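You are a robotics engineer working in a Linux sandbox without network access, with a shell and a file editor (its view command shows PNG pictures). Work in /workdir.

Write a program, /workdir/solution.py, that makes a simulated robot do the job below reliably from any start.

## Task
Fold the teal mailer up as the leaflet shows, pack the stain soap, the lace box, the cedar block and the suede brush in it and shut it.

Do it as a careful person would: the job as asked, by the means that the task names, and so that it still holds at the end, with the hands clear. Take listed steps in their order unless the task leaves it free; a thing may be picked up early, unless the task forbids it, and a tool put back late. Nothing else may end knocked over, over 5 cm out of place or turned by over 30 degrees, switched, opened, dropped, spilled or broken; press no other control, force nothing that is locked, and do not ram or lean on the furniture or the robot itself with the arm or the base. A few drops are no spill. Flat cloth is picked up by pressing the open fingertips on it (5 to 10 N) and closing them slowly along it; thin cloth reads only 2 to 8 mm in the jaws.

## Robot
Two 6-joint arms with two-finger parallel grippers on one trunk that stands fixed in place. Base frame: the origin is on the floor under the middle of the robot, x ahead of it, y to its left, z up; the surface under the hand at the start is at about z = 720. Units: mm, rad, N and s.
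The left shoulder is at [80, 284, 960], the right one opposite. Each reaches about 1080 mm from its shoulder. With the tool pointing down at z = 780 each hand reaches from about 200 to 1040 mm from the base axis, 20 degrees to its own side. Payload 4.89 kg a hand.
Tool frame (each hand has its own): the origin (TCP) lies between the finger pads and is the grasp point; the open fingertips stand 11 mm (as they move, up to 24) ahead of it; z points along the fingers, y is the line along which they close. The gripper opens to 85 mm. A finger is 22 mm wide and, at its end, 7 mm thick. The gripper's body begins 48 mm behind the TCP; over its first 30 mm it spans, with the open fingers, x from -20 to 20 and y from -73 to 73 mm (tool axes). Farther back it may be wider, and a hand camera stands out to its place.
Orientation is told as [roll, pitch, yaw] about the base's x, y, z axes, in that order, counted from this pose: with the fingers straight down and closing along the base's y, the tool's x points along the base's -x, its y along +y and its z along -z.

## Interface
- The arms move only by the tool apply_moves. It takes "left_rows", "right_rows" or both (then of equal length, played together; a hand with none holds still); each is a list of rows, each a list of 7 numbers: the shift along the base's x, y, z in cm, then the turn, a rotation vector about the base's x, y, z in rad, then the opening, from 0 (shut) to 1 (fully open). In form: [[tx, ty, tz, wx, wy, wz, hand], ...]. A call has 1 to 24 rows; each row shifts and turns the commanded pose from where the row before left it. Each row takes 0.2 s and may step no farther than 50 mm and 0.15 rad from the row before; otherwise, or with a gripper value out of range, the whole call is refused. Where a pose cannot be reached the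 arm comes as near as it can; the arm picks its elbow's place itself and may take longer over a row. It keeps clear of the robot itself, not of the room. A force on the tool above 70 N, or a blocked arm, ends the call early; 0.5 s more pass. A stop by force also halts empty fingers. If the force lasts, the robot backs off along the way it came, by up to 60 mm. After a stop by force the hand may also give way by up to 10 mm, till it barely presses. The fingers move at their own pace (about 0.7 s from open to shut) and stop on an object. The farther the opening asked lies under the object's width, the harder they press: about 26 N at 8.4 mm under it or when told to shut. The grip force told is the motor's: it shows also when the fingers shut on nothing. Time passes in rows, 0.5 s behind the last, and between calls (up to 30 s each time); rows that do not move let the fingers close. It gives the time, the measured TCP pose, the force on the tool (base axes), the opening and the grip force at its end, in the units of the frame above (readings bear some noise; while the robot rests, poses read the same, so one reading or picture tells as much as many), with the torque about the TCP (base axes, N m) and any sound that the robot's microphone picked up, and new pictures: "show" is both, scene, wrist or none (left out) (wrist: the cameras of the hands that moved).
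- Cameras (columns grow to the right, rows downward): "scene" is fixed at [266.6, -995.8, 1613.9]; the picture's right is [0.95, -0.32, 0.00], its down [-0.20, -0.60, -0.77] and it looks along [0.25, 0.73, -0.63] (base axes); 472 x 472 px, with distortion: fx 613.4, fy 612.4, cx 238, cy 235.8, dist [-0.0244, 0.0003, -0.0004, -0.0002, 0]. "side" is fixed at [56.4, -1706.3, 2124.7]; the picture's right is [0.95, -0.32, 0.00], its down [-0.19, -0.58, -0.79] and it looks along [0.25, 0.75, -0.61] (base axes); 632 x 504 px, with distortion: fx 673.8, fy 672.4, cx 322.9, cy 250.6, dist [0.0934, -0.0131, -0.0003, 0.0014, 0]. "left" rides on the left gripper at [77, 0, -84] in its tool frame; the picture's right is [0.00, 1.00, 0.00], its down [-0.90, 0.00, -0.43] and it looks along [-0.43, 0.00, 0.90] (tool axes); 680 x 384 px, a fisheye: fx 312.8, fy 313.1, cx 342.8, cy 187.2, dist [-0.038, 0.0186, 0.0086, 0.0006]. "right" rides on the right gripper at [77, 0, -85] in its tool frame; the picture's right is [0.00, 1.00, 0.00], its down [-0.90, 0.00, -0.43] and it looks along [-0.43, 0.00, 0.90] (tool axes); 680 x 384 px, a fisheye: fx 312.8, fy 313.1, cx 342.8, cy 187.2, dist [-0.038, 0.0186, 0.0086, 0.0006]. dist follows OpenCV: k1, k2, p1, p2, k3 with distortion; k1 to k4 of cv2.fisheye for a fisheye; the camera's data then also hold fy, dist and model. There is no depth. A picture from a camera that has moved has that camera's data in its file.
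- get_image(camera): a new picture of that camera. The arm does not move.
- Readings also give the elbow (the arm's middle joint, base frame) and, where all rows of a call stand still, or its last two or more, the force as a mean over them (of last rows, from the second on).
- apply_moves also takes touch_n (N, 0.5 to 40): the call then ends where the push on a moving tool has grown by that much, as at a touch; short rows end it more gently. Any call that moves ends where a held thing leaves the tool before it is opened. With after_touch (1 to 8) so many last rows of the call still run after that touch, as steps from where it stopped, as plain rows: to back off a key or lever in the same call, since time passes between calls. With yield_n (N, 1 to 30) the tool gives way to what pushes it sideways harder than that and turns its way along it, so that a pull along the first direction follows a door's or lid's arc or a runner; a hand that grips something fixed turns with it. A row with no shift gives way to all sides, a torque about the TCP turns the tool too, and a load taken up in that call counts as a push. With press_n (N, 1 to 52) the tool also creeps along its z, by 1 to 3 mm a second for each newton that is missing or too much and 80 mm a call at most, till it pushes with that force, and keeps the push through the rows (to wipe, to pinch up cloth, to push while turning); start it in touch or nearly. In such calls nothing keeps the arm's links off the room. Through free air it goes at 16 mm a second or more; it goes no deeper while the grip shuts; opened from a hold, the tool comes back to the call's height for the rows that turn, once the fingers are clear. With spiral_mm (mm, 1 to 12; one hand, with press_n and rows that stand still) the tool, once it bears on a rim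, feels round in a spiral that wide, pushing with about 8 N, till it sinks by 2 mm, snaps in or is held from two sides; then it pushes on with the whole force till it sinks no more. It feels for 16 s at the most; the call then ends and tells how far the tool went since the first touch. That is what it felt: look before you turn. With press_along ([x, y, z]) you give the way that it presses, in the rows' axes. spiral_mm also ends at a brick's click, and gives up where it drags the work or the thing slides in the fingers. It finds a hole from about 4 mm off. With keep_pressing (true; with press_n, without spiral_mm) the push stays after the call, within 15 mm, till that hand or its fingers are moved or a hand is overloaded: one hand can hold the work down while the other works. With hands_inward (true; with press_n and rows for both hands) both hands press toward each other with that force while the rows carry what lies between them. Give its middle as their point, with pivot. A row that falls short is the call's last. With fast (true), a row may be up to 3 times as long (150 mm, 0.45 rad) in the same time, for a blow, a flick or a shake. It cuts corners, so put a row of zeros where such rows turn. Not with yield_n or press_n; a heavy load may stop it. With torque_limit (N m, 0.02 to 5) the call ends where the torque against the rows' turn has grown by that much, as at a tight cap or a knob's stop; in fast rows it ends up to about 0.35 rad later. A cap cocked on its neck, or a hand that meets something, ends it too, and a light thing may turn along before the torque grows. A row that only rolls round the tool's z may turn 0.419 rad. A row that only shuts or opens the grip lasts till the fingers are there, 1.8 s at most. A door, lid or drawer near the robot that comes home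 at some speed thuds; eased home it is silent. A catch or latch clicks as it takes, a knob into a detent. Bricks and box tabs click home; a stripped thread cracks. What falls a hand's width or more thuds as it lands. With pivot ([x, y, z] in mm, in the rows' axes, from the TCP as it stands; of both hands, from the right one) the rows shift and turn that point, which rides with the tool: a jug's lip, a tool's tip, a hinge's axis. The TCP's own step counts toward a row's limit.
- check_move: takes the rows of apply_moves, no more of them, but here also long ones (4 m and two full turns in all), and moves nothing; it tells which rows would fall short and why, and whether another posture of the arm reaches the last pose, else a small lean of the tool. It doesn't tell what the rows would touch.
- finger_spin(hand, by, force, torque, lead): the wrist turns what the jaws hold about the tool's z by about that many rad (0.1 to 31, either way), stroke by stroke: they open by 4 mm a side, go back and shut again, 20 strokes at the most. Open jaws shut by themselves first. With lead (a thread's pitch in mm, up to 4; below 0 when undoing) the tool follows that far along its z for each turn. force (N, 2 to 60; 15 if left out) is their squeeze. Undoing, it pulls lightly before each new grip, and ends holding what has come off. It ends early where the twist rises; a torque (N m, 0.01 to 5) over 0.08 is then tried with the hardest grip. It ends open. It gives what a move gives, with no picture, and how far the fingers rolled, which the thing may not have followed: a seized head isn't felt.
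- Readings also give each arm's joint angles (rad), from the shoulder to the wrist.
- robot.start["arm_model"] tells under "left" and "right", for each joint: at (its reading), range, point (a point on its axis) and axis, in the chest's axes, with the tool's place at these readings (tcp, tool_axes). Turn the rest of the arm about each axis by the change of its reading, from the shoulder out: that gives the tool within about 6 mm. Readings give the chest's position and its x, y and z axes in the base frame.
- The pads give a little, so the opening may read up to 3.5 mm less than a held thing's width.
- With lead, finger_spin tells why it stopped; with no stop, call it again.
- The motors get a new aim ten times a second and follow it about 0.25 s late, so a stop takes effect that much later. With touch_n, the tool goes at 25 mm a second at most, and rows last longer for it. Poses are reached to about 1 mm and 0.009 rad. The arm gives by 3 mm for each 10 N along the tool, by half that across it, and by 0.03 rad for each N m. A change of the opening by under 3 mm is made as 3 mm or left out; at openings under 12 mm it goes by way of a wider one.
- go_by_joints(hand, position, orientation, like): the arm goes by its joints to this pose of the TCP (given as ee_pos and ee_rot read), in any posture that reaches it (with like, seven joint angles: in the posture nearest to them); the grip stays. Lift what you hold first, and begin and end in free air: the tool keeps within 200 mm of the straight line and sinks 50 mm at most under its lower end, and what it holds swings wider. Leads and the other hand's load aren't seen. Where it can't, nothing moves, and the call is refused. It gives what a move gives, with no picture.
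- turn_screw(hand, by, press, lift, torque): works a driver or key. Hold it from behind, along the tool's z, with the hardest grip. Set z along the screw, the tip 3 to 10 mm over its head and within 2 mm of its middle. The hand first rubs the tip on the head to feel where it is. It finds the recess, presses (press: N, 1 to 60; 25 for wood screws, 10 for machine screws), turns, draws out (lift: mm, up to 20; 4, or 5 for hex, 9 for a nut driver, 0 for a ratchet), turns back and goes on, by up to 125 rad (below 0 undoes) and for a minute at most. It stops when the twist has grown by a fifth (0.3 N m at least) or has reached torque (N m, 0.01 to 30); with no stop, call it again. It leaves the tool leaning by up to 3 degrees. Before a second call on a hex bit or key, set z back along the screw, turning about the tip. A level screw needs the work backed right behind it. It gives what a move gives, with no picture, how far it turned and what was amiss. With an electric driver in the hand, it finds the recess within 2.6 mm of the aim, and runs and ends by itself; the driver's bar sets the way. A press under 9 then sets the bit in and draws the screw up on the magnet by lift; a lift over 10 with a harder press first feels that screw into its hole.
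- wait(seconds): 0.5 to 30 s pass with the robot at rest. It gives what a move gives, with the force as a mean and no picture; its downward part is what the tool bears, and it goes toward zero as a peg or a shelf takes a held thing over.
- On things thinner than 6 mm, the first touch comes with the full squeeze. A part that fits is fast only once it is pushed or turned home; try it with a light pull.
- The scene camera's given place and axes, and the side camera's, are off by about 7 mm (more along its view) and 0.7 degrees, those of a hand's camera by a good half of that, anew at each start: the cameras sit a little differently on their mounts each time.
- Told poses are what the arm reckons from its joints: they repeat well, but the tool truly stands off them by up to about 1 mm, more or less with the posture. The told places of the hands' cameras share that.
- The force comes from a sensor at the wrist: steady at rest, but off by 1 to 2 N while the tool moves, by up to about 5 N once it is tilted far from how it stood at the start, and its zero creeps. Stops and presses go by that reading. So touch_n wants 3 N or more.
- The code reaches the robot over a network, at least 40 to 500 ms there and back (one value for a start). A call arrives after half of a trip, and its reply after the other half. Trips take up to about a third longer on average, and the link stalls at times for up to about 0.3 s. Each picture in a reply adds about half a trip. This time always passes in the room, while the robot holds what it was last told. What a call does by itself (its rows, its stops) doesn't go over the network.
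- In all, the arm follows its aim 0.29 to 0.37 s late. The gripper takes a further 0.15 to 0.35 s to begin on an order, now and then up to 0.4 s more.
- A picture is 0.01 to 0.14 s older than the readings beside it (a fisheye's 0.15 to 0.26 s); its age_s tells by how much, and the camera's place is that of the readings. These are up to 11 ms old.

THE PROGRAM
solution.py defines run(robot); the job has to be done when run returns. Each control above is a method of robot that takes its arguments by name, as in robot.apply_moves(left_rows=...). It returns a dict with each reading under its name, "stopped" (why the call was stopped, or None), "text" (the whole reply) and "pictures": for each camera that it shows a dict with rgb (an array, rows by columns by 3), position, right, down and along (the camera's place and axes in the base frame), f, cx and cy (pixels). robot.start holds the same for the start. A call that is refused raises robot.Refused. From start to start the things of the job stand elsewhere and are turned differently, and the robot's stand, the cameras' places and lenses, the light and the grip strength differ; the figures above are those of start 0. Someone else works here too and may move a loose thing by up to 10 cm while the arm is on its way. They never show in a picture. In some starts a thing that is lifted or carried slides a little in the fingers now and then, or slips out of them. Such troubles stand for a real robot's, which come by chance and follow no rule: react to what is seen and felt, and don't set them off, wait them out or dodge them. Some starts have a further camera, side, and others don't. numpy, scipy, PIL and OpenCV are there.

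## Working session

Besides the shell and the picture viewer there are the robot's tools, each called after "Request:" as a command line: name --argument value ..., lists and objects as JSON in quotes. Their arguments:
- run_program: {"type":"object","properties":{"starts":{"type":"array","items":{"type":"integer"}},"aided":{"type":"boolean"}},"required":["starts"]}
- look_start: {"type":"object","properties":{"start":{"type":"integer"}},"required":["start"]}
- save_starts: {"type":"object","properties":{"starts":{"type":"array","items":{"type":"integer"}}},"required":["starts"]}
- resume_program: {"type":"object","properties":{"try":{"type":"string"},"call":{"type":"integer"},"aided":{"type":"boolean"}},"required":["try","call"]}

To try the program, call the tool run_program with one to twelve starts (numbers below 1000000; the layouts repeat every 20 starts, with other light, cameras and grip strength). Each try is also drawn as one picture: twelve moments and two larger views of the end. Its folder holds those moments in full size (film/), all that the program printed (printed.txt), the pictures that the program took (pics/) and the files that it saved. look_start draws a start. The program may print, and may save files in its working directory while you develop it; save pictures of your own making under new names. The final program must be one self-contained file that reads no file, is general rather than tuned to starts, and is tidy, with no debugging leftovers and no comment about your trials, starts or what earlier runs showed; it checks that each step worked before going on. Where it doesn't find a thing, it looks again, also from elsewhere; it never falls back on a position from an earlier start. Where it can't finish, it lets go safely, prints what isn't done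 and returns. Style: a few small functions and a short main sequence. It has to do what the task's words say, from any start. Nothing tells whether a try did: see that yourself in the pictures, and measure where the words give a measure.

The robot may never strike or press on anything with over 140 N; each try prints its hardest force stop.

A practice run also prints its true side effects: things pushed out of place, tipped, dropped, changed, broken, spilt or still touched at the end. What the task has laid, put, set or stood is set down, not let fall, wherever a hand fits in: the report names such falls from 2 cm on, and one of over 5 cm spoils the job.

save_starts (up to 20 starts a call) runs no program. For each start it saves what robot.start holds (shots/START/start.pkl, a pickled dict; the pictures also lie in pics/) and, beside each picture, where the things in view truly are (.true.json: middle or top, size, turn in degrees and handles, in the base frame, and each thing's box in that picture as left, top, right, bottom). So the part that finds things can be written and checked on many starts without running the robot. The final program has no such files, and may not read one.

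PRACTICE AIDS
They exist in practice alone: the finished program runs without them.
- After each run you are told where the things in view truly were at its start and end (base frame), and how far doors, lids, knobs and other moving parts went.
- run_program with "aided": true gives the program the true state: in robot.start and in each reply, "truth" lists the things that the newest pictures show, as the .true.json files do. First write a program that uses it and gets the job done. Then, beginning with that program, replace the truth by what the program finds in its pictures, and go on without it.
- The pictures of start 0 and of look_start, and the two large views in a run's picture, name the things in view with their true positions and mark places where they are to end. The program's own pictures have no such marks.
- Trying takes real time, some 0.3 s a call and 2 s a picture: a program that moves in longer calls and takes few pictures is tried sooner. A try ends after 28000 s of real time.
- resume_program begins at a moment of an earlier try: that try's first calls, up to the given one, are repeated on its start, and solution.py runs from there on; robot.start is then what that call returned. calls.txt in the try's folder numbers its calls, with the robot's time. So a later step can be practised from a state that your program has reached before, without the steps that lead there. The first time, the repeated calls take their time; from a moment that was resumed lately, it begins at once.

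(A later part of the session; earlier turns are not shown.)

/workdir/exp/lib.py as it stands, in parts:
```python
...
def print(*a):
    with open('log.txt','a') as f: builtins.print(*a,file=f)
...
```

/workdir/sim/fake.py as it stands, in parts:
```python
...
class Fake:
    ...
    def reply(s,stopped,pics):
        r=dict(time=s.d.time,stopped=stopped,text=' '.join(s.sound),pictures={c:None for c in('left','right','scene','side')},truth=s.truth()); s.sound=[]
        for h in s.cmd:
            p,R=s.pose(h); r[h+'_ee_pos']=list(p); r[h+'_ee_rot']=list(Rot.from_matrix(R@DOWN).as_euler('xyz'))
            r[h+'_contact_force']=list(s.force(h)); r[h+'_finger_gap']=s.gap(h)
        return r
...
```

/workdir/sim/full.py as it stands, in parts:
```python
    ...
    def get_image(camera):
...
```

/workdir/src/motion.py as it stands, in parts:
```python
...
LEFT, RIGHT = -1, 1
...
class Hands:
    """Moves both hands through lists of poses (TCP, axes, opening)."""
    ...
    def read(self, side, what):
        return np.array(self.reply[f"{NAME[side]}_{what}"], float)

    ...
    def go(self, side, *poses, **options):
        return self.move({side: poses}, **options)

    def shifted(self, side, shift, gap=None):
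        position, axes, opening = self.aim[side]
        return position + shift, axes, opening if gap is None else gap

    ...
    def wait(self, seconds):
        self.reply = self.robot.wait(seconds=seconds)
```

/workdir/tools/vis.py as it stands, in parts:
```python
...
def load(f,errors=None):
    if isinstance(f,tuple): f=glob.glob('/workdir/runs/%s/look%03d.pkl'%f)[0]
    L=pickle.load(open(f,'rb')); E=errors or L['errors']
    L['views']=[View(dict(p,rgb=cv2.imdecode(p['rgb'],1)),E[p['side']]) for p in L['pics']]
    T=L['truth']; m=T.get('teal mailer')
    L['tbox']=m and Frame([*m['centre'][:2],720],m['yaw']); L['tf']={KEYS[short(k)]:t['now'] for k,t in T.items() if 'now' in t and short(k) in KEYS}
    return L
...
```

```bash
cd /workdir && for s in 1 29 31; do echo == $s; grep -v 'held thing' runs/049_start$s/log.txt | grep -B3 -A3 'STOP' | sed 's/\[ */[/g; s/  */ /g' | cut -c1-170; done; ./lg 049 38 | sed -n '/stain#/,$p' | cut -c1-120 | head -24; G='lifted' W=70 ./lg 049 | grep -v The
```

```text
== 1
survey#0 t=3 n=218 at [374 -123] -70 err [1.1 3.2] -0.4 st[-7 -5] la[-4 2] ce[-3 1] su[-5 1]
gauged#1 t=17 n=261 at [378 -123] -70 err [-0.2 -0.5] -0.4 cams [-1.4 3.7 4.1 0.2 -0. -0. ] [2.4 4.8 0.1 -0.1 -0.2 0.1] foot 709/?
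 STOP t=38 stopped in row 1 (right hand): the force on the tool passed its limit at 70 N (the reading
 pushed low -0.9 t=44 |l [-22 -124 0] F[-3 -19 4] g0 |r [-8 41 7] F[4 0 42] g22 
 peeled t=57 |l [-21 -136 39] F[-1 0 0] g0 |r [-8 35 7] F[3 4 42] g22 8:18/4 17:19/7 27:21/8 36:24/9 45:23/8 55:24/7
 over t=64 |l [-21 -42 33] F[-1 -5 4] g0 |r [-8 35 7] F[4 4 42] g22 
== 29
survey#0 t=3 n=174 at [342 -114] -76 err [0.8 4.5] 0.2 st[-4 -2] la[-6 -2] ce[-6 -1] su[-11 6]
gauged#1 t=16 n=250 at [347 -114] -76 err [-0. -0.2] 0.2 cams [-0. 6.2 3.4 0.3 0. -0.1] [2.4 3.3 11.5 -0.2 -0.3 0.2] foot 666/?
 STOP t=39 stopped in row 1 (right hand): the force on the tool passed its limit at 70 N (the reading
 pushed low 0.4 t=43 |l [-22 -124 1] F[-2 -21 2] g0 |r [-9 41 7] F[2 4 42] g22 
 peeled t=57 |l [-21 -137 39] F[1 0 0] g0 |r [-9 34 7] F[1 5 41] g21 8:19/3 17:21/6 27:21/7 36:25/7 45:24/7 55:23/7
 over t=64 |l [-21 -42 32] F[-2 -4 5] g0 |r [-9 34 7] F[2 5 42] g21 
== 31
survey#0 t=4 n=238 at [420 -30] -115 err [2.7 -3.4] 0.0 st[2 -1] la[2 -3] ce[3 -2] su[2 -1]
gauged#1 t=16 n=276 at [416 -31] -115 err [0.4 -0.3] 0.1 cams [-0.9 -1.2 -3.5 0. 0.2 -0.2] [-0.1 -0.5 -3.1 0.4 -0.1 0.1] foot 711/?
 pushed low -0.7 t=37 |l [-21 -128 0] F[-1 -19 3] g0 |r [-9 41 7] F[6 0 42] g20 
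 STOP t=39 stopped in row 6 (right hand): the force on the tool passed its limit at 70 N (the reading
 FAILED the panel slipped off the fingers t=43 |l [-21 -123 8] F[0 -1 -1] g0 |r [-10 38 7] F[7 0 46] g21 8:1/1
look#2 t=50 n=272 at [419 -35] -116 err [-0.3 0.6] -0.3 moved [3 1] FW=0/1
 pushed low -0.7 t=67 |l [-21 -128 1] F[-3 -21 3] g0 |r [-10 41 7] F[6 0 43] g21 
 stain#14 h=150 sc 94 at [-386 -120] 32 err [-0 -1.1] 0 z738
 stain#15 h=70 sc 88 at [-387 -120] 32 err [-0.5 -0.2] 0 z738
 stain#16 h=45 sc 84 at [-388 -121] 32 err [-1 0.6] 0 z738
 surface 728.7 tilt 0 t=593 |l [-387 -121 9] F[0 1 2] g64 |r [334 -93 260] F[0 0 0] g85 
 lifted t=597 |l [-388 -121 39] F[-1 1 0] g42 |r [334 -93 260] F[0 0 0] g85 
 slid 1.0 t=600 |l [-175 -40 43] F[-1 1 0] g42 |r [334 -93 260] F[0 0 0] g85 
 follow n=167 [-2.3 1.4] t=602 |l [-175 -40 43] F[-1 1 0] g42 |r [334 -93 260] F[0 0 0] g85 
 down 1 t=612 |l [38 27 15] F[-1 1 0] g42 |r [334 -93 260] F[0 1 0] g85 
 stain#17 h=0 sc 71 at [40 26] -1 err [-2.1 -2 ] 0 z732
 lace #18 h=150 sc 86 at [-428 -60] 26 err [-0.8 -2 ] 0 z737
 lace #19 h=70 sc 88 at [-430 -60] 26 err [-0.3 -0.7] 0 z737
 lace #20 h=45 sc 87 at [-430 -60] 26 err [-0.3 -0.7] 0 z737
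 surface 728.9 tilt 0 t=635 |l [-430 -61 9] F[-1 1 2] g62 |r [334 -93 260] F[0 1 0] g85 
 NOTE t=638 heard: crack
 lifted t=639 |l [-430 -60 40] F[-1 0 0] g36 |r [334 -93 260] F[1 1 0] g85 
 slid 0.0 t=643 |l [-175 -40 42] F[-2 1 0] g36 |r [334 -93 260] F[1 1 0] g85 
 follow n=191 [-2.5 1.3] t=644 |l [-175 -40 42] F[-1 1 1] g36 |r [334 -93 260] F[1 1 0] g85 
 down 1 t=653 |l [37 -25 19] F[-1 0 1] g36 |r [334 -93 260] F[1 0 1] g85 
 lace #21 h=0 sc 78 at [37 -24] -1 err [2.1 -0.4] -1 z731
 cedar#22 h=150 sc 87 at [-459 8] 32 err [-1.4 -1.5] 0 z737
 cedar#23 h=70 sc 86 at [-461 7] 32 err [-2.4 0.3] 0 z737
 cedar#24 h=45 sc 87 at [-461 7] 32 err [-2.4 0.3] 0 z737
 surface 728.8 tilt 0 t=676 |l [-461 7 9] F[-1 1 0] g62 |r [334 -93 260] F[0 1 0] g85 
 lifted t=680 |l [-461 6 40] F[0 1 0] g40 |r [334 -93 260] F[0 0 0] g85 
== 049_start1
 lifted t=556 |l [-380 6 39] F[-1 0 -1] g42 |r [336 -93 260] F[0 -1 -1
 lifted t=600 |l [-433 -47 39] F[0 0 -1] g39 |r [336 -94 260] F[0 -1 -
 lifted t=642 |l [-496 -85 40] F[-1 -1 -1] g40 |r [336 -94 260] F[0 -2
 lifted t=686 |l [-552 -139 36] F[-1 0 -1] g30 |r [335 -94 260] F[1 -1
== 049_start23
 lifted t=574 |l [-377 -117 40] F[0 0 -1] g42 |r [334 -94 260] F[-2 0 
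 lifted t=616 |l [-453 -120 39] F[1 -1 -1] g39 |r [334 -94 260] F[-1 0
 lifted t=656 |l [-526 -109 40] F[0 0 -1] g40 |r [334 -93 260] F[-1 0 
 lifted t=698 |l [-601 -113 36] F[0 1 -1] g30 |r [334 -93 260] F[-1 0 
== 049_start29
 lifted t=547 |l [-423 -155 41] F[0 0 -1] g42 |r [332 -89 260] F[-1 -1
 lifted t=574 |l [-203 -40 31] F[1 0 -1] g42 |r [332 -89 260] F[-1 0 0
 lifted t=615 |l [-411 -81 41] F[0 0 0] g39 |r [332 -89 260] F[-1 0 0]
 lifted t=656 |l [-409 -56 40] F[0 1 0] g40 |r [332 -89 260] F[-1 0 1]
 lifted t=696 |l [-366 59 36] F[0 1 0] g30 |r [332 -89 260] F[-1 0 0] 
== 049_start31
 lifted t=563 |l [-411 88 39] F[0 0 0] g42 |r [334 -100 259] F[0 -1 1]
 lifted t=601 |l [-424 14 39] F[0 0 -2] g38 |r [334 -100 259] F[1 -1 0
 lifted t=638 |l [-450 -56 39] F[1 1 -1] g40 |r [333 -100 260] F[0 0 1
 lifted t=677 |l [-459 -132 36] F[0 1 -1] g30 |r [334 -100 260] F[1 -1
== 049_start38
 lifted t=597 |l [-388 -121 39] F[-1 1 0] g42 |r [334 -93 260] F[0 0 0
 lifted t=639 |l [-430 -60 40] F[-1 0 0] g36 |r [334 -93 260] F[1 1 0]
 lifted t=680 |l [-461 6 40] F[0 1 0] g40 |r [334 -93 260] F[0 0 0] g8
 lifted t=722 |l [-504 69 36] F[-1 1 -1] g30 |r [334 -93 260] F[0 0 0]
== 049_start42
 lifted t=559 |l [-370 -60 39] F[0 1 -1] g42 |r [333 -96 259] F[0 0 1]
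 lifted t=603 |l [-421 -113 39] F[1 0 0] g39 |r [333 -96 260] F[1 0 1]
 lifted t=646 |l [-484 -153 39] F[0 0 -1] g40 |r [333 -96 260] F[0 1 1
 lifted t=691 |l [-542 -204 40] F[0 1 0] g30 |r [333 -96 260] F[0 0 0]
 lifted t=720 |l [-206 -44 27] F[0 1 0] g30 |r [333 -96 260] F[0 0 1] 
```

```bash
cd /workdir && awk '$2>632 && $2<640' runs/049_start38/calls.txt; grep -h -A6 '"name": "lace box"' shots/*/pics/*left.true.json 2>/dev/null | head -12; python3 - <<'E'
import json,glob,collections
c=collections.Counter()
for f in glob.glob('/workdir/shots/*/pics/*.true.json'):
    d=json.load(open(f)); d=d if isinstance(d,list) else d.get('things',d)
    for t in d:
        if t['name'] in('lace box','stain soap','cedar block','suede brush'): c[t['name'],tuple(t['size'])]+=1
print(c)
E
cat > exp/grip.py <<'E'
def run(robot):
    h = Hands(robot)
    h.go(LEFT, h.shifted(LEFT, 6 * Z, 62))
    for ask in 40.5, 40, 39.5, 39, 38.5, 38, 37, 36, 35, 34, 33:
        h.go(LEFT, *[h.shifted(LEFT, 0 * Z, ask)] * 5)
        h.wait(0.5)
        print(ask, h.read(LEFT, 'finger_gap'), h.read(LEFT, 'gripper_force'), 'crack' in h.reply['text'])
        h.go(LEFT, h.shifted(LEFT, 10 * Z)); f = h.read(LEFT, 'finger_gap'), h.read(LEFT, 'gripper_force')
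        T = {t['name']: t for t in robot.get_image(camera='left')['truth']}
        print('   ', *f, T.get('lace box', {}).get('centre'))
        h.go(LEFT, h.shifted(LEFT, -10 * Z), step=4)
        h.go(LEFT, *[h.shifted(LEFT, 0 * Z, 50)] * 3)
E
./mk grip
```

```text
338 635.0 s apply_moves
339 638.1 s apply_moves
340 639.2 s apply_moves
{"time_s": 0.0, "things": [{"name": "teal mailer", "centre": [518.0, -115.0, 721.0], "size": [196.0, 123.0, 3.0], "yaw": -133.0, "tilt": 0, "foot_top_z": [720.0, 723.0], "box": [-10, -38, 92, 127]}, {"name": "stain soap", "centre": [448.0, 165.0, 738.0], "size": [72.0, 42.0, 18.0], "yaw": -85.0, "tilt": 0, "foot_top_z": [729.0, 747.0], "box": [103, -95, 196, -22]}, {"name": "teal mailer inside", "top": [521.0, -118.0, 723.0], "size": [152.0, 96.0], "yaw": -133.0}, {"name": "lace box", "centre": [522.0, 176.0, 737.0], "size": [70.0, 40.0, 17.0], "yaw": -91.0, "tilt": 0, "foot_top_z": [729.0, 746.0], "box": [117, -31, 197, 29]}, {"name": "cedar block", "centre": [596.0, 170.0, 737.0], "size": [70.0, 40.0, 17.0], "yaw": -85.0, "tilt": 0, "foot_top_z": [729.0, 746.0], "box": [122, 36, 191, 90]}, {"name": "suede brush", "centre": [670.0, 180.0, 737.0], "size": [75.0, 30.0, 17.0], "yaw": -91.0, "tilt": 0, "foot_top_z": [729.0, 746.0], "box": [143, 108, 203, 140]}, {"name": "goods board", "centre": [559.0, 173.0, 724.0], "size": [140.0, 300.0, 9.0], "yaw": -88.0, "tilt": 0, "foot_top_z": [720.0, 729.0], "box": [57, -113, 267, 163]}, {"name": "teal mailer back wall", "centre": [585.0, -176.0, 721.0], "moves": "turns", "axis": [-0.68, -0.74, 0.0], "pivot": [564.0, -157.0, 721.0], "now": -0.0, "shut_open": [90.0, 0.0], "box": [-11, 42, 56, 149]}, {"name": "teal mailer lid", "centre": [650.0, -236.0, 721.0], "moves": "turns", "axis": [-0.68, -0.74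, 0.0], "pivot": [606.0, -196.0, 721.0], "now": 0.0, "shut_open": [90.0, 0.0], "box": [-13, 77, 43, 187]}, {"name": "teal mailer left lid wing", "centre": [725.0, -157.0, 721.0], "handles": [[748.0, -152.0, 721.0]], "moves": "turns", "axis": [0.74, -0.68, 0.0], "pivot": [708.0, -171.0, 721.0], "now": 0.0, "shut_open": [90.0, 0.0], "box": [27, 137, 48, 195]}, {"name": "teal mailer left back ear", "centre": [667.0, -85.0, 721.0], "handles": [[679.0, -66.0, 721.0]], "moves": "turns", "axis": [0.74, -0.68, 0.0], "pivot": [650.0, -107.0, 721.0], "now": 0.0, "shut_open": [90.0, 0.0], "box": [36, 109, 65, 156]}, {"name": "teal mailer tuck flap", "centre": [713.0, -294.0, 721.0], "handles": [[726.0, -306.0, 721.0]], "moves": "turns", "axis": [-0.68, -0.74, 0.0], "pivot": [694.0, -277.0, 721.0], "now": -0.0, "shut_open": [90.0, 0.0], "box": [-13, 137, 28, 199]}, {"name": "teal mailer right lid wing", "centre": [578.0, -317.0, 721.0], "handles": [[575.0, -341.0, 721.0]], "moves": "turns", "axis": [-0.74, 0.68, 0.0], "pivot": [590.0, -299.0, 721.0], "now": 0.0, "shut_open": [90.0, 0.0]}, {"name": "teal mailer left outer wall", "centre": [605.0, -21.0, 721.0], "moves": "turns", "axis": [0.74, -0.68, 0.0], "pivot": [585.0, -43.0, 721.0], "now": 0.0, "shut_open": [90.0, 0.0], "box": [41, 34, 96, 140]}, {"name": "teal mailer right back ear", "centre": [501.0, -265.0, 721.0], "handles": [[483.0, -279.0, 721.0]], "moves": "turns", "axis": [-0.74, 0.68, 0.0], "pivot": [521.0, -247.0, 721.0], "now": 0.0, "shut_open": [90.0, 0.0]}, {"name": "leaflet", "centre": [917.0, -106.0, 853.0], "size": [420.0, 193.0, 265.0], "yaw": -78.0, "tilt": 0, "foot_top_z": [720.0, 985.0], "box": [-13, 198, 222, 471]}]}
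--
{"time_s": 0.0, "things": [{"name": "teal mailer", "centre": [377.0, -123.0, 721.0], "size": [196.0, 123.0, 3.0], "yaw": -70.0, "tilt": 0, "foot_top_z": [720.0, 723.0], "box": [0, 9, 93, 139]}, {"name": "stain soap", "centre": [516.0, 216.0, 738.0], "size": [72.0, 42.0, 18.0], "yaw": 37.0, "tilt": 0, "foot_top_z": [729.0, 747.0], "box": [156, 112, 211, 173]}, {"name": "teal mailer inside", "top": [381.0, -122.0, 723.0], "size": [152.0, 96.0], "yaw": -70.0}, {"name": "lace box", "centre": [468.0, 272.0, 737.0], "size": [70.0, 40.0, 17.0], "yaw": 31.0, "tilt": 0, "foot_top_z": [729.0, 746.0], "box": [184, 73, 244, 138]}, {"name": "cedar block", "centre": [432.0, 338.0, 737.0], "size": [70.0, 40.0, 17.0], "yaw": 37.0, "tilt": 0, "foot_top_z": [729.0, 746.0], "box": [226, 44, 291, 110]}, {"name": "suede brush", "centre": [384.0, 394.0, 737.0], "size": [75.0, 30.0, 17.0], "yaw": 31.0, "tilt": 0, "foot_top_z": [729.0, 746.0], "box": [274, 4, 331, 68]}, {"name": "leaflet", "centre": [809.0, -153.0, 853.0], "size": [420.0, 193.0, 265.0], "yaw": -92.0, "tilt": 0, "foot_top_z": [720.0, 985.0], "box": [-12, 222, 195, 428]}, {"name": "teal mailer tuck flap", "centre": [626.0, -32.0, 721.0], "handles": [[642.0, -25.0, 721.0]], "moves": "turns", "axis": [0.35, -0.94, 0.0], "pivot": [602.0, -40.0, 721.0], "now": -0.0, "shut_open": [90.0, 0.0], "box": [71, 178, 124, 226]}, {"name": "teal mailer right lid wing", "centre": [585.0, -162.0, 721.0], "handles": [[604.0, -176.0, 721.0]], "moves": "turns", "axis": [-0.94, -0.35, 0.0], "pivot": [574.0, -143.0, 721.0], "now": 0.0, "shut_open": [90.0, 0.0], "box": [42, 155, 69, 203]}, {"name": "teal mailer lid", "centre": [546.0, -61.0, 721.0], "moves": "turns", "axis": [0.35, -0.94, 0.0], "pivot": [490.0, -82.0, 721.0], "now": -0.0, "shut_open":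 [90.0, 0.0], "box": [43, 112, 118, 207]}, {"name": "teal mailer back wall", "centre": [463.0, -92.0, 721.0], "moves": "turns", "axis": [0.35, -0.94, 0.0], "pivot": [435.0, -102.0, 721.0], "now": -0.0, "shut_open": [90.0, 0.0], "box": [28, 82, 92, 159]}, {"name": "teal mailer right back ear", "centre": [504.0, -207.0, 721.0], "handles": [[507.0, -229.0, 721.0]], "moves": "turns", "axis": [-0.94, -0.35, 0.0], "pivot": [496.0, -181.0, 721.0], "now": 0.0, "shut_open": [90.0, 0.0], "box": [21, 131, 43, 162]}, {"name": "teal mailer left lid wing", "centre": [510.0, 41.0, 721.0], "handles": [[515.0, 64.0, 721.0]], "moves": "turns", "axis": [0.94, 0.35, 0.0], "pivot": [514.0, 20.0, 721.0], "now": 0.0, "shut_open": [90.0, 0.0], "box": [81, 111, 127, 174]}, {"name": "goods board", "centre": [450.0, 305.0, 724.0], "size": [140.0, 300.0, 9.0], "yaw": 34.0, "tilt": 0, "foot_top_z": [720.0, 729.0], "box": [140, -22, 365, 189]}, {"name": "teal mailer left back ear", "centre": [419.0, 22.0, 721.0], "handles": [[407.0, 42.0, 721.0]], "moves": "turns", "axis": [0.94, 0.35, 0.0], "pivot": [430.0, -3.0, 721.0], "now": 0.0, "shut_open": [90.0, 0.0], "box": [71, 69, 105, 117]}, {"name": "teal mailer right outer wall", "centre": [422.0, -243.0, 721.0], "moves": "turns", "axis": [-0.94, -0.35, 0.0], "pivot": [412.0, -215.0, 721.0], "now": 0.0, "shut_open": [90.0, 0.0], "box": [-8, 70, 39, 150]}]}
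--
{"time_s": 0.0, "things": [{"name": "teal mailer", "centre": [391.0, -76.0, 721.0], "size": [196.0, 123.0, 3.0], "yaw": -119.0, "tilt": 0, "foot_top_z": [720.0, 723.0], "box": [-12, 39, 72, 170]}, {"name": "stain soap", "centre": [406.0, 249.0, 738.0], "size": [72.0, 42.0, 18.0], "yaw": 22.0, "tilt": 0, "foot_top_z": [729.0, 747.0], "box": [118, 63, 181, 136]}, {"name": "teal mailer inside", "top": [395.0, -78.0, 723.0], "size": [152.0, 96.0], "yaw": -119.0}, {"name": "lace box", "centre": [375.0, 317.0, 737.0], "size": [70.0, 40.0, 17.0], "yaw": 16.0, "tilt": 0, "foot_top_z": [729.0, 746.0], "box": [158, 31, 223, 106]}, {"name": "cedar block", "centre": [359.0, 390.0, 737.0], "size": [70.0, 40.0, 17.0], "yaw": 22.0, "tilt": 0, "foot_top_z": [729.0, 746.0], "box": [213, 11, 280, 86]}, {"name": "suede brush", "centre": [328.0, 457.0, 737.0], "size": [75.0, 30.0, 17.0], "yaw": 16.0, "tilt": 0, "foot_top_z": [729.0, 746.0], "box": [281, -17, 331, 54]}, {"name": "teal mailer left back ear", "centre": [528.0, -11.0, 721.0], "handles": [[535.0, 11.0, 721.0]], "moves": "turns", "axis": [0.88, -0.48, 0.0], "pivot": [517.0, -36.0, 721.0], "now": 0.0, "shut_open": [90.0, 0.0], "box": [52, 165, 74, 196]}, {"name": "teal mailer left lid wing", "centre": [602.0, -67.0, 721.0], "handles": [[623.0, -56.0, 721.0]], "moves": "turns", "axis": [0.88, -0.48, 0.0], "pivot": [589.0, -84.0, 721.0], "now": 0.0, "shut_open": [90.0, 0.0], "box": [50, 189, 69, 236]}, {"name": "leaflet", "centre": [789.0, -69.0, 853.0], "size": [420.0, 193.0, 265.0], "yaw": -88.0, "tilt": 0, "foot_top_z": [720.0, 985.0], "box": [-11, 235, 204, 459]}, {"name": "teal mailer back wall", "centre": [471.0, -119.0, 721.0], "moves": "turns", "axis": [-0.48, -0.88, 0.0], "pivot": [445.0, -105.0, 721.0], "now": -0.0, "shut_open":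 [90.0, 0.0], "box": [-6, 111, 58, 191]}, {"name": "teal mailer left outer wall", "centre": [452.0, 36.0, 721.0], "moves": "turns", "axis": [0.88, -0.48, 0.0], "pivot": [438.0, 11.0, 721.0], "now": 0.0, "shut_open": [90.0, 0.0], "box": [51, 95, 83, 181]}, {"name": "teal mailer lid", "centre": [549.0, -161.0, 721.0], "moves": "turns", "axis": [-0.48, -0.88, 0.0], "pivot": [496.0, -133.0, 721.0], "now": -0.0, "shut_open": [90.0, 0.0], "box": [1, 145, 54, 233]}, {"name": "teal mailer left wall top", "centre": [468.0, 65.0, 721.0], "moves": "turns", "axis": [0.88, -0.48, 0.0], "pivot": [466.0, 62.0, 721.0], "now": 0.0, "shut_open": [90.0, 0.0], "box": [74, 116, 82, 179]}, {"name": "goods board", "centre": [367.0, 353.0, 724.0], "size": [140.0, 300.0, 9.0], "yaw": 19.0, "tilt": 0, "foot_top_z": [720.0, 729.0], "box": [103, -45, 365, 156]}, {"name": "teal mailer left inner wall", "centre": [483.0, 93.0, 721.0], "handles": [[493.0, 111.0, 721.0]], "moves": "turns", "axis": [0.88, -0.48, 0.0], "pivot": [469.0, 68.0, 721.0], "now": 0.0, "shut_open": [90.0, 0.0], "box": [76, 113, 109, 193]}, {"name": "teal mailer tuck flap", "centre": [624.0, -202.0, 721.0], "handles": [[639.0, -210.0, 721.0]], "moves": "turns", "axis": [-0.48, -0.88, 0.0], "pivot": [602.0, -190.0, 721.0], "now": -0.0, "shut_open": [90.0, 0.0], "box": [7, 198, 54, 246]}]}
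--
{"time_s": 0.0, "things": [{"name": "teal mailer", "centre": [416.0, -31.0, 721.0], "size": [196.0, 123.0, 3.0], "yaw": -115.0, "tilt": 0, "foot_top_z": [720.0, 723.0], "box": [-12, 55, 44, 164]}, {"name": "stain soap", "centre": [594.0, 328.0, 738.0], "size": [72.0, 42.0, 18.0], "yaw": 77.0, "tilt": 0, "foot_top_z": [729.0, 747.0], "box": [135, 188, 189, 235]}, {"name": "teal mailer inside", "top": [420.0, -33.0, 723.0], "size": [152.0, 96.0], "yaw": -115.0}, {"name": "lace box", "centre": [521.0, 341.0, 737.0], "size": [70.0, 40.0, 17.0], "yaw": 71.0, "tilt": 0, "foot_top_z": [729.0, 746.0], "box": [130, 128, 187, 183]}, {"name": "cedar block", "centre": [452.0, 369.0, 737.0], "size": [70.0, 40.0, 17.0], "yaw": 77.0, "tilt": 0, "foot_top_z": [729.0, 746.0], "box": [135, 67, 200, 125]}, {"name": "suede brush", "centre": [379.0, 382.0, 737.0], "size": [75.0, 30.0, 17.0], "yaw": 71.0, "tilt": 0, "foot_top_z": [729.0, 746.0], "box": [137, -2, 212, 59]}, {"name": "goods board", "centre": [487.0, 355.0, 724.0], "size": [140.0, 300.0, 9.0], "yaw": 74.0, "tilt": 0, "foot_top_z": [720.0, 729.0], "box": [109, -34, 253, 247]}, {"name": "teal mailer back wall", "centre": [498.0, -69.0, 721.0], "moves": "turns", "axis": [-0.42, -0.91, 0.0], "pivot": [472.0, -57.0, 721.0], "now": -0.0, "shut_open": [90.0, 0.0], "box": [-13, 122, 36, 186]}, {"name": "teal mailer lid", "centre": [579.0, -107.0, 721.0], "moves": "turns", "axis": [-0.42, -0.91, 0.0], "pivot": [525.0, -82.0, 721.0], "now": 0.0, "shut_open": [90.0, 0.0], "box": [-12, 150, 38, 234]}, {"name": "teal mailer left lid wing", "centre": [626.0, -9.0, 721.0], "handles": [[647.0, 3.0, 721.0]], "moves": "turns", "axis": [0.91, -0.42, 0.0], "pivot": [614.0, -28.0, 721.0], "now": 0.0, "shut_open": [90.0, 0.0], "box": [29, 185, 51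, 236]}, {"name": "teal mailer left back ear", "centre": [549.0, 42.0, 721.0], "handles": [[555.0, 64.0, 721.0]], "moves": "turns", "axis": [0.91, -0.42, 0.0], "pivot": [539.0, 16.0, 721.0], "now": 0.0, "shut_open": [90.0, 0.0], "box": [29, 158, 51, 192]}, {"name": "leaflet", "centre": [800.0, -12.0, 853.0], "size": [420.0, 193.0, 265.0], "yaw": -85.0, "tilt": 0, "foot_top_z": [720.0, 985.0], "box": [-11, 231, 203, 480]}, {"name": "teal mailer tuck flap", "centre": [656.0, -143.0, 721.0], "handles": [[672.0, -151.0, 721.0]], "moves": "turns", "axis": [-0.42, -0.91, 0.0], "pivot": [633.0, -132.0, 721.0], "now": -0.0, "shut_open": [90.0, 0.0], "box": [-8, 201, 39, 248]}, {"name": "teal mailer left outer wall", "centre": [471.0, 85.0, 721.0], "moves": "turns", "axis": [0.91, -0.42, 0.0], "pivot": [458.0, 58.0, 721.0], "now": 0.0, "shut_open": [90.0, 0.0], "box": [22, 80, 60, 174]}, {"name": "teal mailer left wall top", "centre": [484.0, 114.0, 721.0], "moves": "turns", "axis": [0.91, -0.42, 0.0], "pivot": [483.0, 111.0, 721.0], "now": 0.0, "shut_open": [90.0, 0.0], "box": [45, 100, 59, 171]}, {"name": "teal mailer right lid wing", "centre": [534.0, -206.0, 721.0], "handles": [[538.0, -229.0, 721.0]], "moves": "turns", "axis": [-0.91, 0.42, 0.0], "pivot": [540.0, -185.0, 721.0], "now": 0.0, "shut_open": [90.0, 0.0], "box": [-13, 186, -10, 197]}]}
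--
{"time_s": 0.0, "things": [{"name": "teal mailer", "centre": [397.0, -54.0, 721.0], "size": [196.0, 123.0, 3.0], "yaw": -118.0, "tilt": 0, "foot_top_z": [720.0, 723.0], "box": [32, 41, 123, 170]}, {"name": "stain soap", "centre": [408.0, 275.0, 738.0], "size": [72.0, 42.0, 18.0], "yaw": -77.0, "tilt": 0, "foot_top_z": [729.0, 747.0], "box": [193, 78, 256, 127]}, {"name": "teal mailer inside", "top": [401.0, -56.0, 723.0], "size": [152.0, 96.0], "yaw": -118.0}, {"name": "lace box", "centre": [479.0, 297.0, 737.0], "size": [70.0, 40.0, 17.0], "yaw": -83.0, "tilt": 0, "foot_top_z": [729.0, 746.0], "box": [216, 133, 272, 171]}, {"name": "cedar block", "centre": [553.0, 302.0, 737.0], "size": [70.0, 40.0, 17.0], "yaw": -77.0, "tilt": 0, "foot_top_z": [729.0, 746.0], "box": [229, 182, 281, 219]}, {"name": "suede brush", "centre": [624.0, 323.0, 737.0], "size": [75.0, 30.0, 17.0], "yaw": -83.0, "tilt": 0, "foot_top_z": [729.0, 746.0], "box": [249, 227, 299, 251]}, {"name": "teal mailer left back ear", "centre": [533.0, 13.0, 721.0], "handles": [[540.0, 34.0, 721.0]], "moves": "turns", "axis": [0.89, -0.46, 0.0], "pivot": [522.0, -12.0, 721.0], "now": 0.0, "shut_open": [90.0, 0.0], "box": [100, 166, 125, 196]}, {"name": "teal mailer left lid wing", "centre": [608.0, -42.0, 721.0], "handles": [[629.0, -31.0, 721.0]], "moves": "turns", "axis": [0.89, -0.46, 0.0], "pivot": [595.0, -60.0, 721.0], "now": 0.0, "shut_open": [90.0, 0.0], "box": [94, 190, 115, 237]}, {"name": "teal mailer back wall", "centre": [478.0, -96.0, 721.0], "moves": "turns", "axis": [-0.46, -0.89, 0.0], "pivot": [452.0, -83.0, 721.0], "now": -0.0, "shut_open": [90.0, 0.0], "box": [36, 115, 106, 192]}, {"name": "teal mailer left outer wall", "centre": [456.0, 59.0, 721.0], "moves": "turns", "axis": [0.89, -0.46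, 0.0], "pivot": [443.0, 33.0, 721.0], "now": 0.0, "shut_open": [90.0, 0.0], "box": [103, 97, 141, 181]}, {"name": "teal mailer lid", "centre": [556.0, -137.0, 721.0], "moves": "turns", "axis": [-0.46, -0.89, 0.0], "pivot": [503.0, -110.0, 721.0], "now": -0.0, "shut_open": [90.0, 0.0], "box": [41, 148, 99, 235]}, {"name": "teal mailer left wall top", "centre": [471.0, 87.0, 721.0], "moves": "turns", "axis": [0.89, -0.46, 0.0], "pivot": [470.0, 84.0, 721.0], "now": 0.0, "shut_open": [90.0, 0.0], "box": [126, 116, 140, 179]}, {"name": "leaflet", "centre": [806.0, -69.0, 853.0], "size": [420.0, 193.0, 265.0], "yaw": -88.0, "tilt": 0, "foot_top_z": [720.0, 985.0], "box": [0, 236, 238, 443]}, {"name": "teal mailer left inner wall", "centre": [486.0, 116.0, 721.0], "handles": [[496.0, 134.0, 721.0]], "moves": "turns", "axis": [0.89, -0.46, 0.0], "pivot": [473.0, 90.0, 721.0], "now": 0.0, "shut_open": [90.0, 0.0], "box": [129, 115, 169, 192]}, {"name": "teal mailer tuck flap", "centre": [632.0, -177.0, 721.0], "handles": [[647.0, -185.0, 721.0]], "moves": "turns", "axis": [-0.46, -0.89, 0.0], "pivot": [609.0, -165.0, 721.0], "now": -0.0, "shut_open": [90.0, 0.0], "box": [45, 200, 96, 247]}, {"name": "goods board", "centre": [516.0, 299.0, 724.0], "size": [140.0, 300.0, 9.0], "yaw": -80.0, "tilt": 0, "foot_top_z": [720.0, 729.0], "box": [177, 58, 322, 264]}]}
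--
{"time_s": 0.0, "things": [{"name": "teal mailer", "centre": [578.0, -114.0, 721.0], "size": [196.0, 123.0, 3.0], "yaw": -118.0, "tilt": 0, "foot_top_z": [720.0, 723.0], "box": [21, 29, 114, 164]}, {"name": "stain soap", "centre": [527.0, 296.0, 738.0], "size": [72.0, 42.0, 18.0], "yaw": -85.0, "tilt": 0, "foot_top_z": [729.0, 747.0], "box": [236, 17, 307, 62]}, {"name": "teal mailer inside", "top": [582.0, -116.0, 723.0], "size": [152.0, 96.0], "yaw": -118.0}, {"name": "lace box", "centre": [601.0, 307.0, 737.0], "size": [70.0, 40.0, 17.0], "yaw": -91.0, "tilt": 0, "foot_top_z": [729.0, 746.0], "box": [251, 79, 314, 117]}, {"name": "cedar block", "centre": [675.0, 302.0, 737.0], "size": [70.0, 40.0, 17.0], "yaw": -85.0, "tilt": 0, "foot_top_z": [729.0, 746.0], "box": [252, 136, 311, 174]}, {"name": "suede brush", "centre": [749.0, 313.0, 737.0], "size": [75.0, 30.0, 17.0], "yaw": -91.0, "tilt": 0, "foot_top_z": [729.0, 746.0], "box": [268, 193, 321, 216]}, {"name": "teal mailer lid", "centre": [737.0, -197.0, 721.0], "moves": "turns", "axis": [-0.46, -0.89, 0.0], "pivot": [684.0, -170.0, 721.0], "now": 0.0, "shut_open": [90.0, 0.0], "box": [32, 139, 89, 230]}, {"name": "teal mailer back wall", "centre": [659.0, -156.0, 721.0], "moves": "turns", "axis": [-0.46, -0.89, 0.0], "pivot": [633.0, -143.0, 721.0], "now": -0.0, "shut_open": [90.0, 0.0], "box": [27, 105, 96, 185]}, {"name": "teal mailer right lid wing", "centre": [688.0, -294.0, 721.0], "handles": [[691.0, -318.0, 721.0]], "moves": "turns", "axis": [-0.89, 0.46, 0.0], "pivot": [696.0, -274.0, 721.0], "now": 0.0, "shut_open": [90.0, 0.0], "box": [20, 146, 35, 190]}, {"name": "teal mailer tuck flap", "centre": [813.0, -237.0, 721.0], "handles": [[829.0, -245.0, 721.0]], "moves": "turns", "axis": [-0.46, -0.89, 0.0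], "pivot": [790.0, -225.0, 721.0], "now": -0.0, "shut_open": [90.0, 0.0], "box": [36, 194, 86, 244]}, {"name": "teal mailer left lid wing", "centre": [789.0, -102.0, 721.0], "handles": [[810.0, -91.0, 721.0]], "moves": "turns", "axis": [0.89, -0.46, 0.0], "pivot": [776.0, -120.0, 721.0], "now": 0.0, "shut_open": [90.0, 0.0], "box": [84, 184, 105, 233]}, {"name": "teal mailer right back ear", "centre": [601.0, -264.0, 721.0], "handles": [[587.0, -282.0, 721.0]], "moves": "turns", "axis": [-0.89, 0.46, 0.0], "pivot": [615.0, -241.0, 721.0], "now": 0.0, "shut_open": [90.0, 0.0], "box": [12, 106, 34, 146]}, {"name": "teal mailer left back ear", "centre": [714.0, -47.0, 721.0], "handles": [[721.0, -26.0, 721.0]], "moves": "turns", "axis": [0.89, -0.46, 0.0], "pivot": [703.0, -73.0, 721.0], "now": 0.0, "shut_open": [90.0, 0.0], "box": [89, 158, 114, 191]}, {"name": "leaflet", "centre": [958.0, -92.0, 853.0], "size": [420.0, 193.0, 265.0], "yaw": -88.0, "tilt": 0, "foot_top_z": [720.0, 985.0], "box": [-11, 226, 241, 443]}, {"name": "teal mailer right outer wall", "centre": [519.0, -227.0, 721.0], "moves": "turns", "axis": [-0.89, 0.46, 0.0], "pivot": [533.0, -201.0, 721.0], "now": 0.0, "shut_open": [90.0, 0.0], "box": [6, 37, 45, 124]}, {"name": "goods board", "centre": [638.0, 305.0, 724.0], "size": [140.0, 300.0, 9.0], "yaw": -88.0, "tilt": 0, "foot_top_z": [720.0, 729.0], "box": [209, 4, 343, 228]}]}
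--
Counter({('stain soap', (72.0, 42.0, 18.0)): 80, ('lace box', (70.0, 40.0, 17.0)): 80, ('cedar block', (70.0, 40.0, 17.0)): 80, ('suede brush', (75.0, 30.0, 17.0)): 80})
```

Request:
resume_program --try "049_start38" --call 338 --aided true

```text
start 38: the program ran to its end; ended at 728 s after 67 calls; force stops 0; side effects: none; picture: runs/050_start38/film.png
truly, at the start (base frame, mm): teal mailer middle [341.0, -113.0, 721.0], turned -116.0 degrees; stain soap middle [384.0, 308.0, 738.0], turned -60.0 degrees; teal mailer inside top [345.0, -115.0, 723.0], turned -116.0 degrees; lace box middle [446.0, 349.0, 737.0], turned -66.0 degrees; cedar block middle [516.0, 376.0, 737.0], turned -60.0 degrees; suede brush middle [578.0, 416.0, 737.0], turned -66.0 degrees; leaflet middle [789.0, -66.0, 853.0], turned -90.0 degrees; teal mailer left lid wing middle [552.0, -96.0, 721.0], turned to 0.0 degrees (shut 90.0, open 0.0); teal mailer left back ear middle [476.0, -43.0, 721.0], turned to 0.0 degrees (shut 90.0, open 0.0); teal mailer left inner wall middle [427.0, 59.0, 721.0], turned to 0.0 degrees (shut 90.0, open 0.0); teal mailer lid middle [502.0, -193.0, 721.0], turned to 0.0 degrees (shut 90.0, open 0.0); teal mailer left wall top middle [412.0, 30.0, 721.0], turned to 0.0 degrees (shut 90.0, open 0.0); goods board middle [481.0, 362.0, 724.0], turned -63.0 degrees; teal mailer tuck flap middle [579.0, -230.0, 721.0], turned to -0.0 degrees (shut 90.0, open 0.0); teal mailer left outer wall middle [398.0, 1.0, 721.0], turned to 0.0 degrees (shut 90.0, open 0.0); teal mailer back wall middle [423.0, -153.0, 721.0], turned to -0.0 degrees (shut 90.0, open 0.0)
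truly, at the end (base frame, mm): teal mailer middle [487.0, -82.0, 721.0], turned -92.0 degrees; stain soap middle [513.0, -123.0, 732.0], turned -93.0 degrees; teal mailer inside top [491.0, -82.0, 723.0], turned -92.0 degrees; lace box middle [445.0, 349.0, 737.0], turned -66.0 degrees; cedar block middle [516.0, 376.0, 737.0], turned -60.0 degrees; suede brush middle [578.0, 416.0, 737.0], turned -66.0 degrees; goods board middle [481.0, 362.0, 724.0], turned -63.0 degrees; teal mailer right lid wing middle [544.0, -169.0, 844.0], turned to 93.9 degrees (shut 90.0, open 0.0); teal mailer left front ear middle [456.0, 14.0, 749.0], turned to 89.5 degrees (shut 90.0, open 0.0); teal mailer right wall top middle [484.0, -177.0, 780.0], turned to 89.7 degrees (shut 90.0, open 0.0); teal mailer left outer wall middle [490.0, 17.0, 751.0], turned to 89.5 degrees (shut 90.0, open 0.0); teal mailer left wall top middle [490.0, 13.0, 779.0], turned to 90.8 degrees (shut 90.0, open 0.0); teal mailer left inner wall middle [490.0, 9.0, 751.0], turned to 88.5 degrees (shut 90.0, open 0.0); teal mailer left back ear middle [524.0, 12.0, 749.0], turned to 89.5 degrees (shut 90.0, open 0.0); teal mailer right front ear middle [450.0, -176.0, 749.0], turned to 89.5 degrees (shut 90.0, open 0.0); teal mailer right outer wall middle [484.0, -180.0, 751.0], turned to 89.5 degrees (shut 90.0, open 0.0)
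truly, parts that move: teal mailer left lid wing turns from 90 (shut) to 0 (open) degrees: 0 at the start, -0.4 to 169 on the way, 96 at the end; teal mailer left back ear turns from 90 (shut) to 0 (open) degrees: 0 at the start, -4.2 to 157.8 on the way, 89.5 at the end; teal mailer left inner wall turns from 90 (shut) to 0 (open) degrees: 0 at the start, 0 to 128.8 on the way, 88.5 at the end; teal mailer lid turns from 90 (shut) to 0 (open) degrees: 0 at the start, -37.8 to 18 on the way, -19.1 at the end; teal mailer left wall top turns from 90 (shut) to 0 (open) degrees: 0 at the start, -0.4 to 92.3 on the way, 90.8 at the end; teal mailer tuck flap turns from 90 (shut) to 0 (open) degrees: -0 at the start, -0 to 112.9 on the way, 65.5 at the end; teal mailer left outer wall turns from 90 (shut) to 0 (open) degrees: 0 at the start, 0 to 90.4 on the way, 89.5 at the end; teal mailer back wall turns from 90 (shut) to 0 (open) degrees: -0 at the start, -0 to 137.3 on the way, 90.7 at the end
40.5 40.5 0.0 False
    40.5 0.1 [445.0, 348.0, 737.0]
40 40.5 0.0 False
    40.5 0.0 [445.0, 348.0, 737.0]
39.5 40.0 1.4 False
    40.0 1.0 [445.0, 348.0, 747.0]
39 39.6 3.1 False
    39.6 3.2 [445.0, 348.0, 748.0]
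38.5 39.6 4.1 False
    39.6 3.5 [445.0, 348.0, 748.0]
38 39.6 6.1 False
    39.6 5.3 [445.0, 349.0, 748.0]
37 39.3 13.6 False
    39.3 13.9 [445.0, 349.0, 747.0]
36 39.3 18.0 False
    39.3 17.8 [445.0, 349.0, 747.0]
35 38.4 17.2 False
    38.4 17.4 [445.0, 348.0, 747.0]
34 37.2 18.9 False
    37.2 19.3 [445.0, 348.0, 747.0]
33 36.7 24.7 False
    36.7 25.0 [445.0, 348.0, 747.0]
```

```bash
cd /workdir && awk '$2>30 && $2<45' runs/049_start29/calls.txt; grep -l 'passed its limit' runs/0[34]*/log.txt | xargs grep -c 'passed its limit' | tr '\n' ' '; cat > exp/txt.py <<'E'
def run(robot):
    print(robot.start['text'][:900])
E
./mk txt
```

```text
16 30.3 s apply_moves
17 32.0 s apply_moves
18 34.0 s apply_moves
19 34.9 s apply_moves
20 35.9 s apply_moves
21 36.9 s apply_moves
22 37.9 s apply_moves
23 38.8 s apply_moves
24 40.4 s apply_moves
25 41.4 s apply_moves
26 42.4 s apply_moves
27 43.3 s apply_moves
runs/030_start0/log.txt:1 runs/030_start7/log.txt:1 runs/035_start1/log.txt:6 runs/035_start14/log.txt:8 runs/035_start15/log.txt:8 runs/035_start6/log.txt:6 runs/036_start14/log.txt:2 runs/039_start0/log.txt:10 runs/039_start7/log.txt:2 runs/040_start36/log.txt:1 runs/040_start7/log.txt:1 runs/049_start1/log.txt:1 runs/049_start29/log.txt:1 runs/049_start31/log.txt:1 
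```

Request:
resume_program --try "049_start29" --call 23

```text
start 29: the program ran to its end; ended at 39 s after 0 calls; force stops 1, the hardest at 70 N; side effects: parcel is still touched; picture: runs/051_start29/film.png
truly, at the start (base frame, mm): teal mailer middle [347.0, -114.0, 721.0], turned -76.0 degrees; stain soap middle [332.0, 294.0, 738.0], turned -105.0 degrees; teal mailer inside top [351.0, -113.0, 723.0], turned -76.0 degrees; lace box middle [405.0, 278.0, 737.0], turned -111.0 degrees; cedar block middle [472.0, 247.0, 737.0], turned -105.0 degrees; suede brush middle [545.0, 232.0, 737.0], turned -111.0 degrees; goods board middle [438.0, 263.0, 724.0], turned -108.0 degrees; leaflet middle [757.0, -22.0, 853.0], turned -82.0 degrees; teal mailer lid middle [522.0, -71.0, 721.0], turned to -0.0 degrees (shut 90.0, open 0.0); teal mailer tuck flap middle [604.0, -51.0, 721.0], turned to -0.0 degrees (shut 90.0, open 0.0); teal mailer right lid wing middle [549.0, -176.0, 721.0], turned to 0.0 degrees (shut 90.0, open 0.0); teal mailer back wall middle [436.0, -92.0, 721.0], turned to -0.0 degrees (shut 90.0, open 0.0); teal mailer left lid wing middle [497.0, 34.0, 721.0], turned to 0.0 degrees (shut 90.0, open 0.0); teal mailer right back ear middle [463.0, -211.0, 721.0], turned to 0.0 degrees (shut 90.0, open 0.0); teal mailer left back ear middle [405.0, 26.0, 721.0], turned to 0.0 degrees (shut 90.0, open 0.0); teal mailer right outer wall middle [378.0, -238.0, 721.0], turned to 0.0 degrees (shut 90.0, open 0.0)
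truly, at the end (base frame, mm): teal mailer middle [353.0, -113.0, 721.0], turned -77.0 degrees; stain soap middle [332.0, 294.0, 738.0], turned -105.0 degrees; teal mailer inside top [357.0, -112.0, 723.0], turned -77.0 degrees; lace box middle [405.0, 278.0, 737.0], turned -111.0 degrees; cedar block middle [472.0, 247.0, 737.0], turned -105.0 degrees; suede brush middle [545.0, 232.0, 737.0], turned -111.0 degrees; teal mailer front wall middle [265.0, -134.0, 722.0], turned to 0.0 degrees (shut 90.0, open 0.0); teal mailer back wall middle [441.0, -93.0, 722.0], turned to 0.0 degrees (shut 90.0, open 0.0); teal mailer left front ear middle [238.0, -15.0, 722.0], turned to 0.0 degrees (shut 90.0, open 0.0); teal mailer right outer wall middle [382.0, -237.0, 722.0], turned to 0.0 degrees (shut 90.0, open 0.0); teal mailer right back ear middle [468.0, -212.0, 722.0], turned to 0.1 degrees (shut 90.0, open 0.0); teal mailer left outer wall middle [324.0, 11.0, 722.0], turned to 0.1 degrees (shut 90.0, open 0.0); teal mailer left back ear middle [412.0, 26.0, 722.0], turned to 0.0 degrees (shut 90.0, open 0.0); teal mailer lid middle [528.0, -72.0, 722.0], turned to -0.0 degrees (shut 90.0, open 0.0); teal mailer right front ear middle [294.0, -253.0, 722.0], turned to 0.0 degrees (shut 90.0, open 0.0); teal mailer right wall top middle [389.0, -269.0, 722.0], turned to 0.0 degrees (shut 90.0, open 0.0)
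truly, parts that move: teal mailer lid turns from 90 (shut) to 0 (open) degrees: -0 at the start, -0 to -0 on the way, -0 at the end; teal mailer tuck flap turns from 90 (shut) to 0 (open) degrees: -0 at the start, -0 to -0 on the way, -0 at the end; teal mailer right lid wing turns from 90 (shut) to 0 (open) degrees: 0 at the start, 0 to 0 on the way, 0 at the end; teal mailer back wall turns from 90 (shut) to 0 (open) degrees: -0 at the start, -0 to -0 on the way, 0 at the end; teal mailer left lid wing turns from 90 (shut) to 0 (open) degrees: 0 at the start, 0 to 0 on the way, 0 at the end; teal mailer right back ear turns from 90 (shut) to 0 (open) degrees: 0 at the start, 0 to 0.1 on the way, 0.1 at the end; teal mailer left back ear turns from 90 (shut) to 0 (open) degrees: 0 at the start, 0 to 0 on the way, 0 at the end; teal mailer right outer wall turns from 90 (shut) to 0 (open) degrees: 0 at the start, 0 to 0.1 on the way, 0 at the end
time: 38.8
left_ee_pos: [221.4, -121.8, 745.2]
left_ee_rot: [0.005, 0.047, 0.241]
left_contact_force: [-0.5, -0.6, -0.2]
left_moment: [0.07, -0.09, 0.01]
left_finger_gap: 0.0
left_gripper_force: 32.9
left_joint angles: [1.023, 0.583, 0.0, 1.97, 2.534, 1.527, 1.264]
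left_elbow: [176.1, 216.9, 1314.8]
right_ee_pos: [384.9, -107.3, 748.9]
right_ee_rot: [-0.021, -0.482, 1.574]
right_contact_force: [0.3, -0.4, 4.1]
right_moment: [-0.09, 0.03, -0.03]
right_finger_gap: 19.6
right_gripper_force: 0.1
right_joint angles: [0.197, 0.473, 0.0, 2.515, 3.11, 1.103, -1.344]
right_elbow: [249.1, -375.0, 1338.0]
left joints allow a turn about the tool's z of: [4.189, -1.745]
chest position: [0.2, 0.1, 960.1]
chest axes: [[1.0, 0.0002, 0.0001], [-0.0002, 1.0, 0.0], [-0.0001, 0.0, 1.0]]
stops so far: 1, the hardest at 70 N
stopped in row 1 (right hand): the force on the tool passed its limit at 70 N (the re
```

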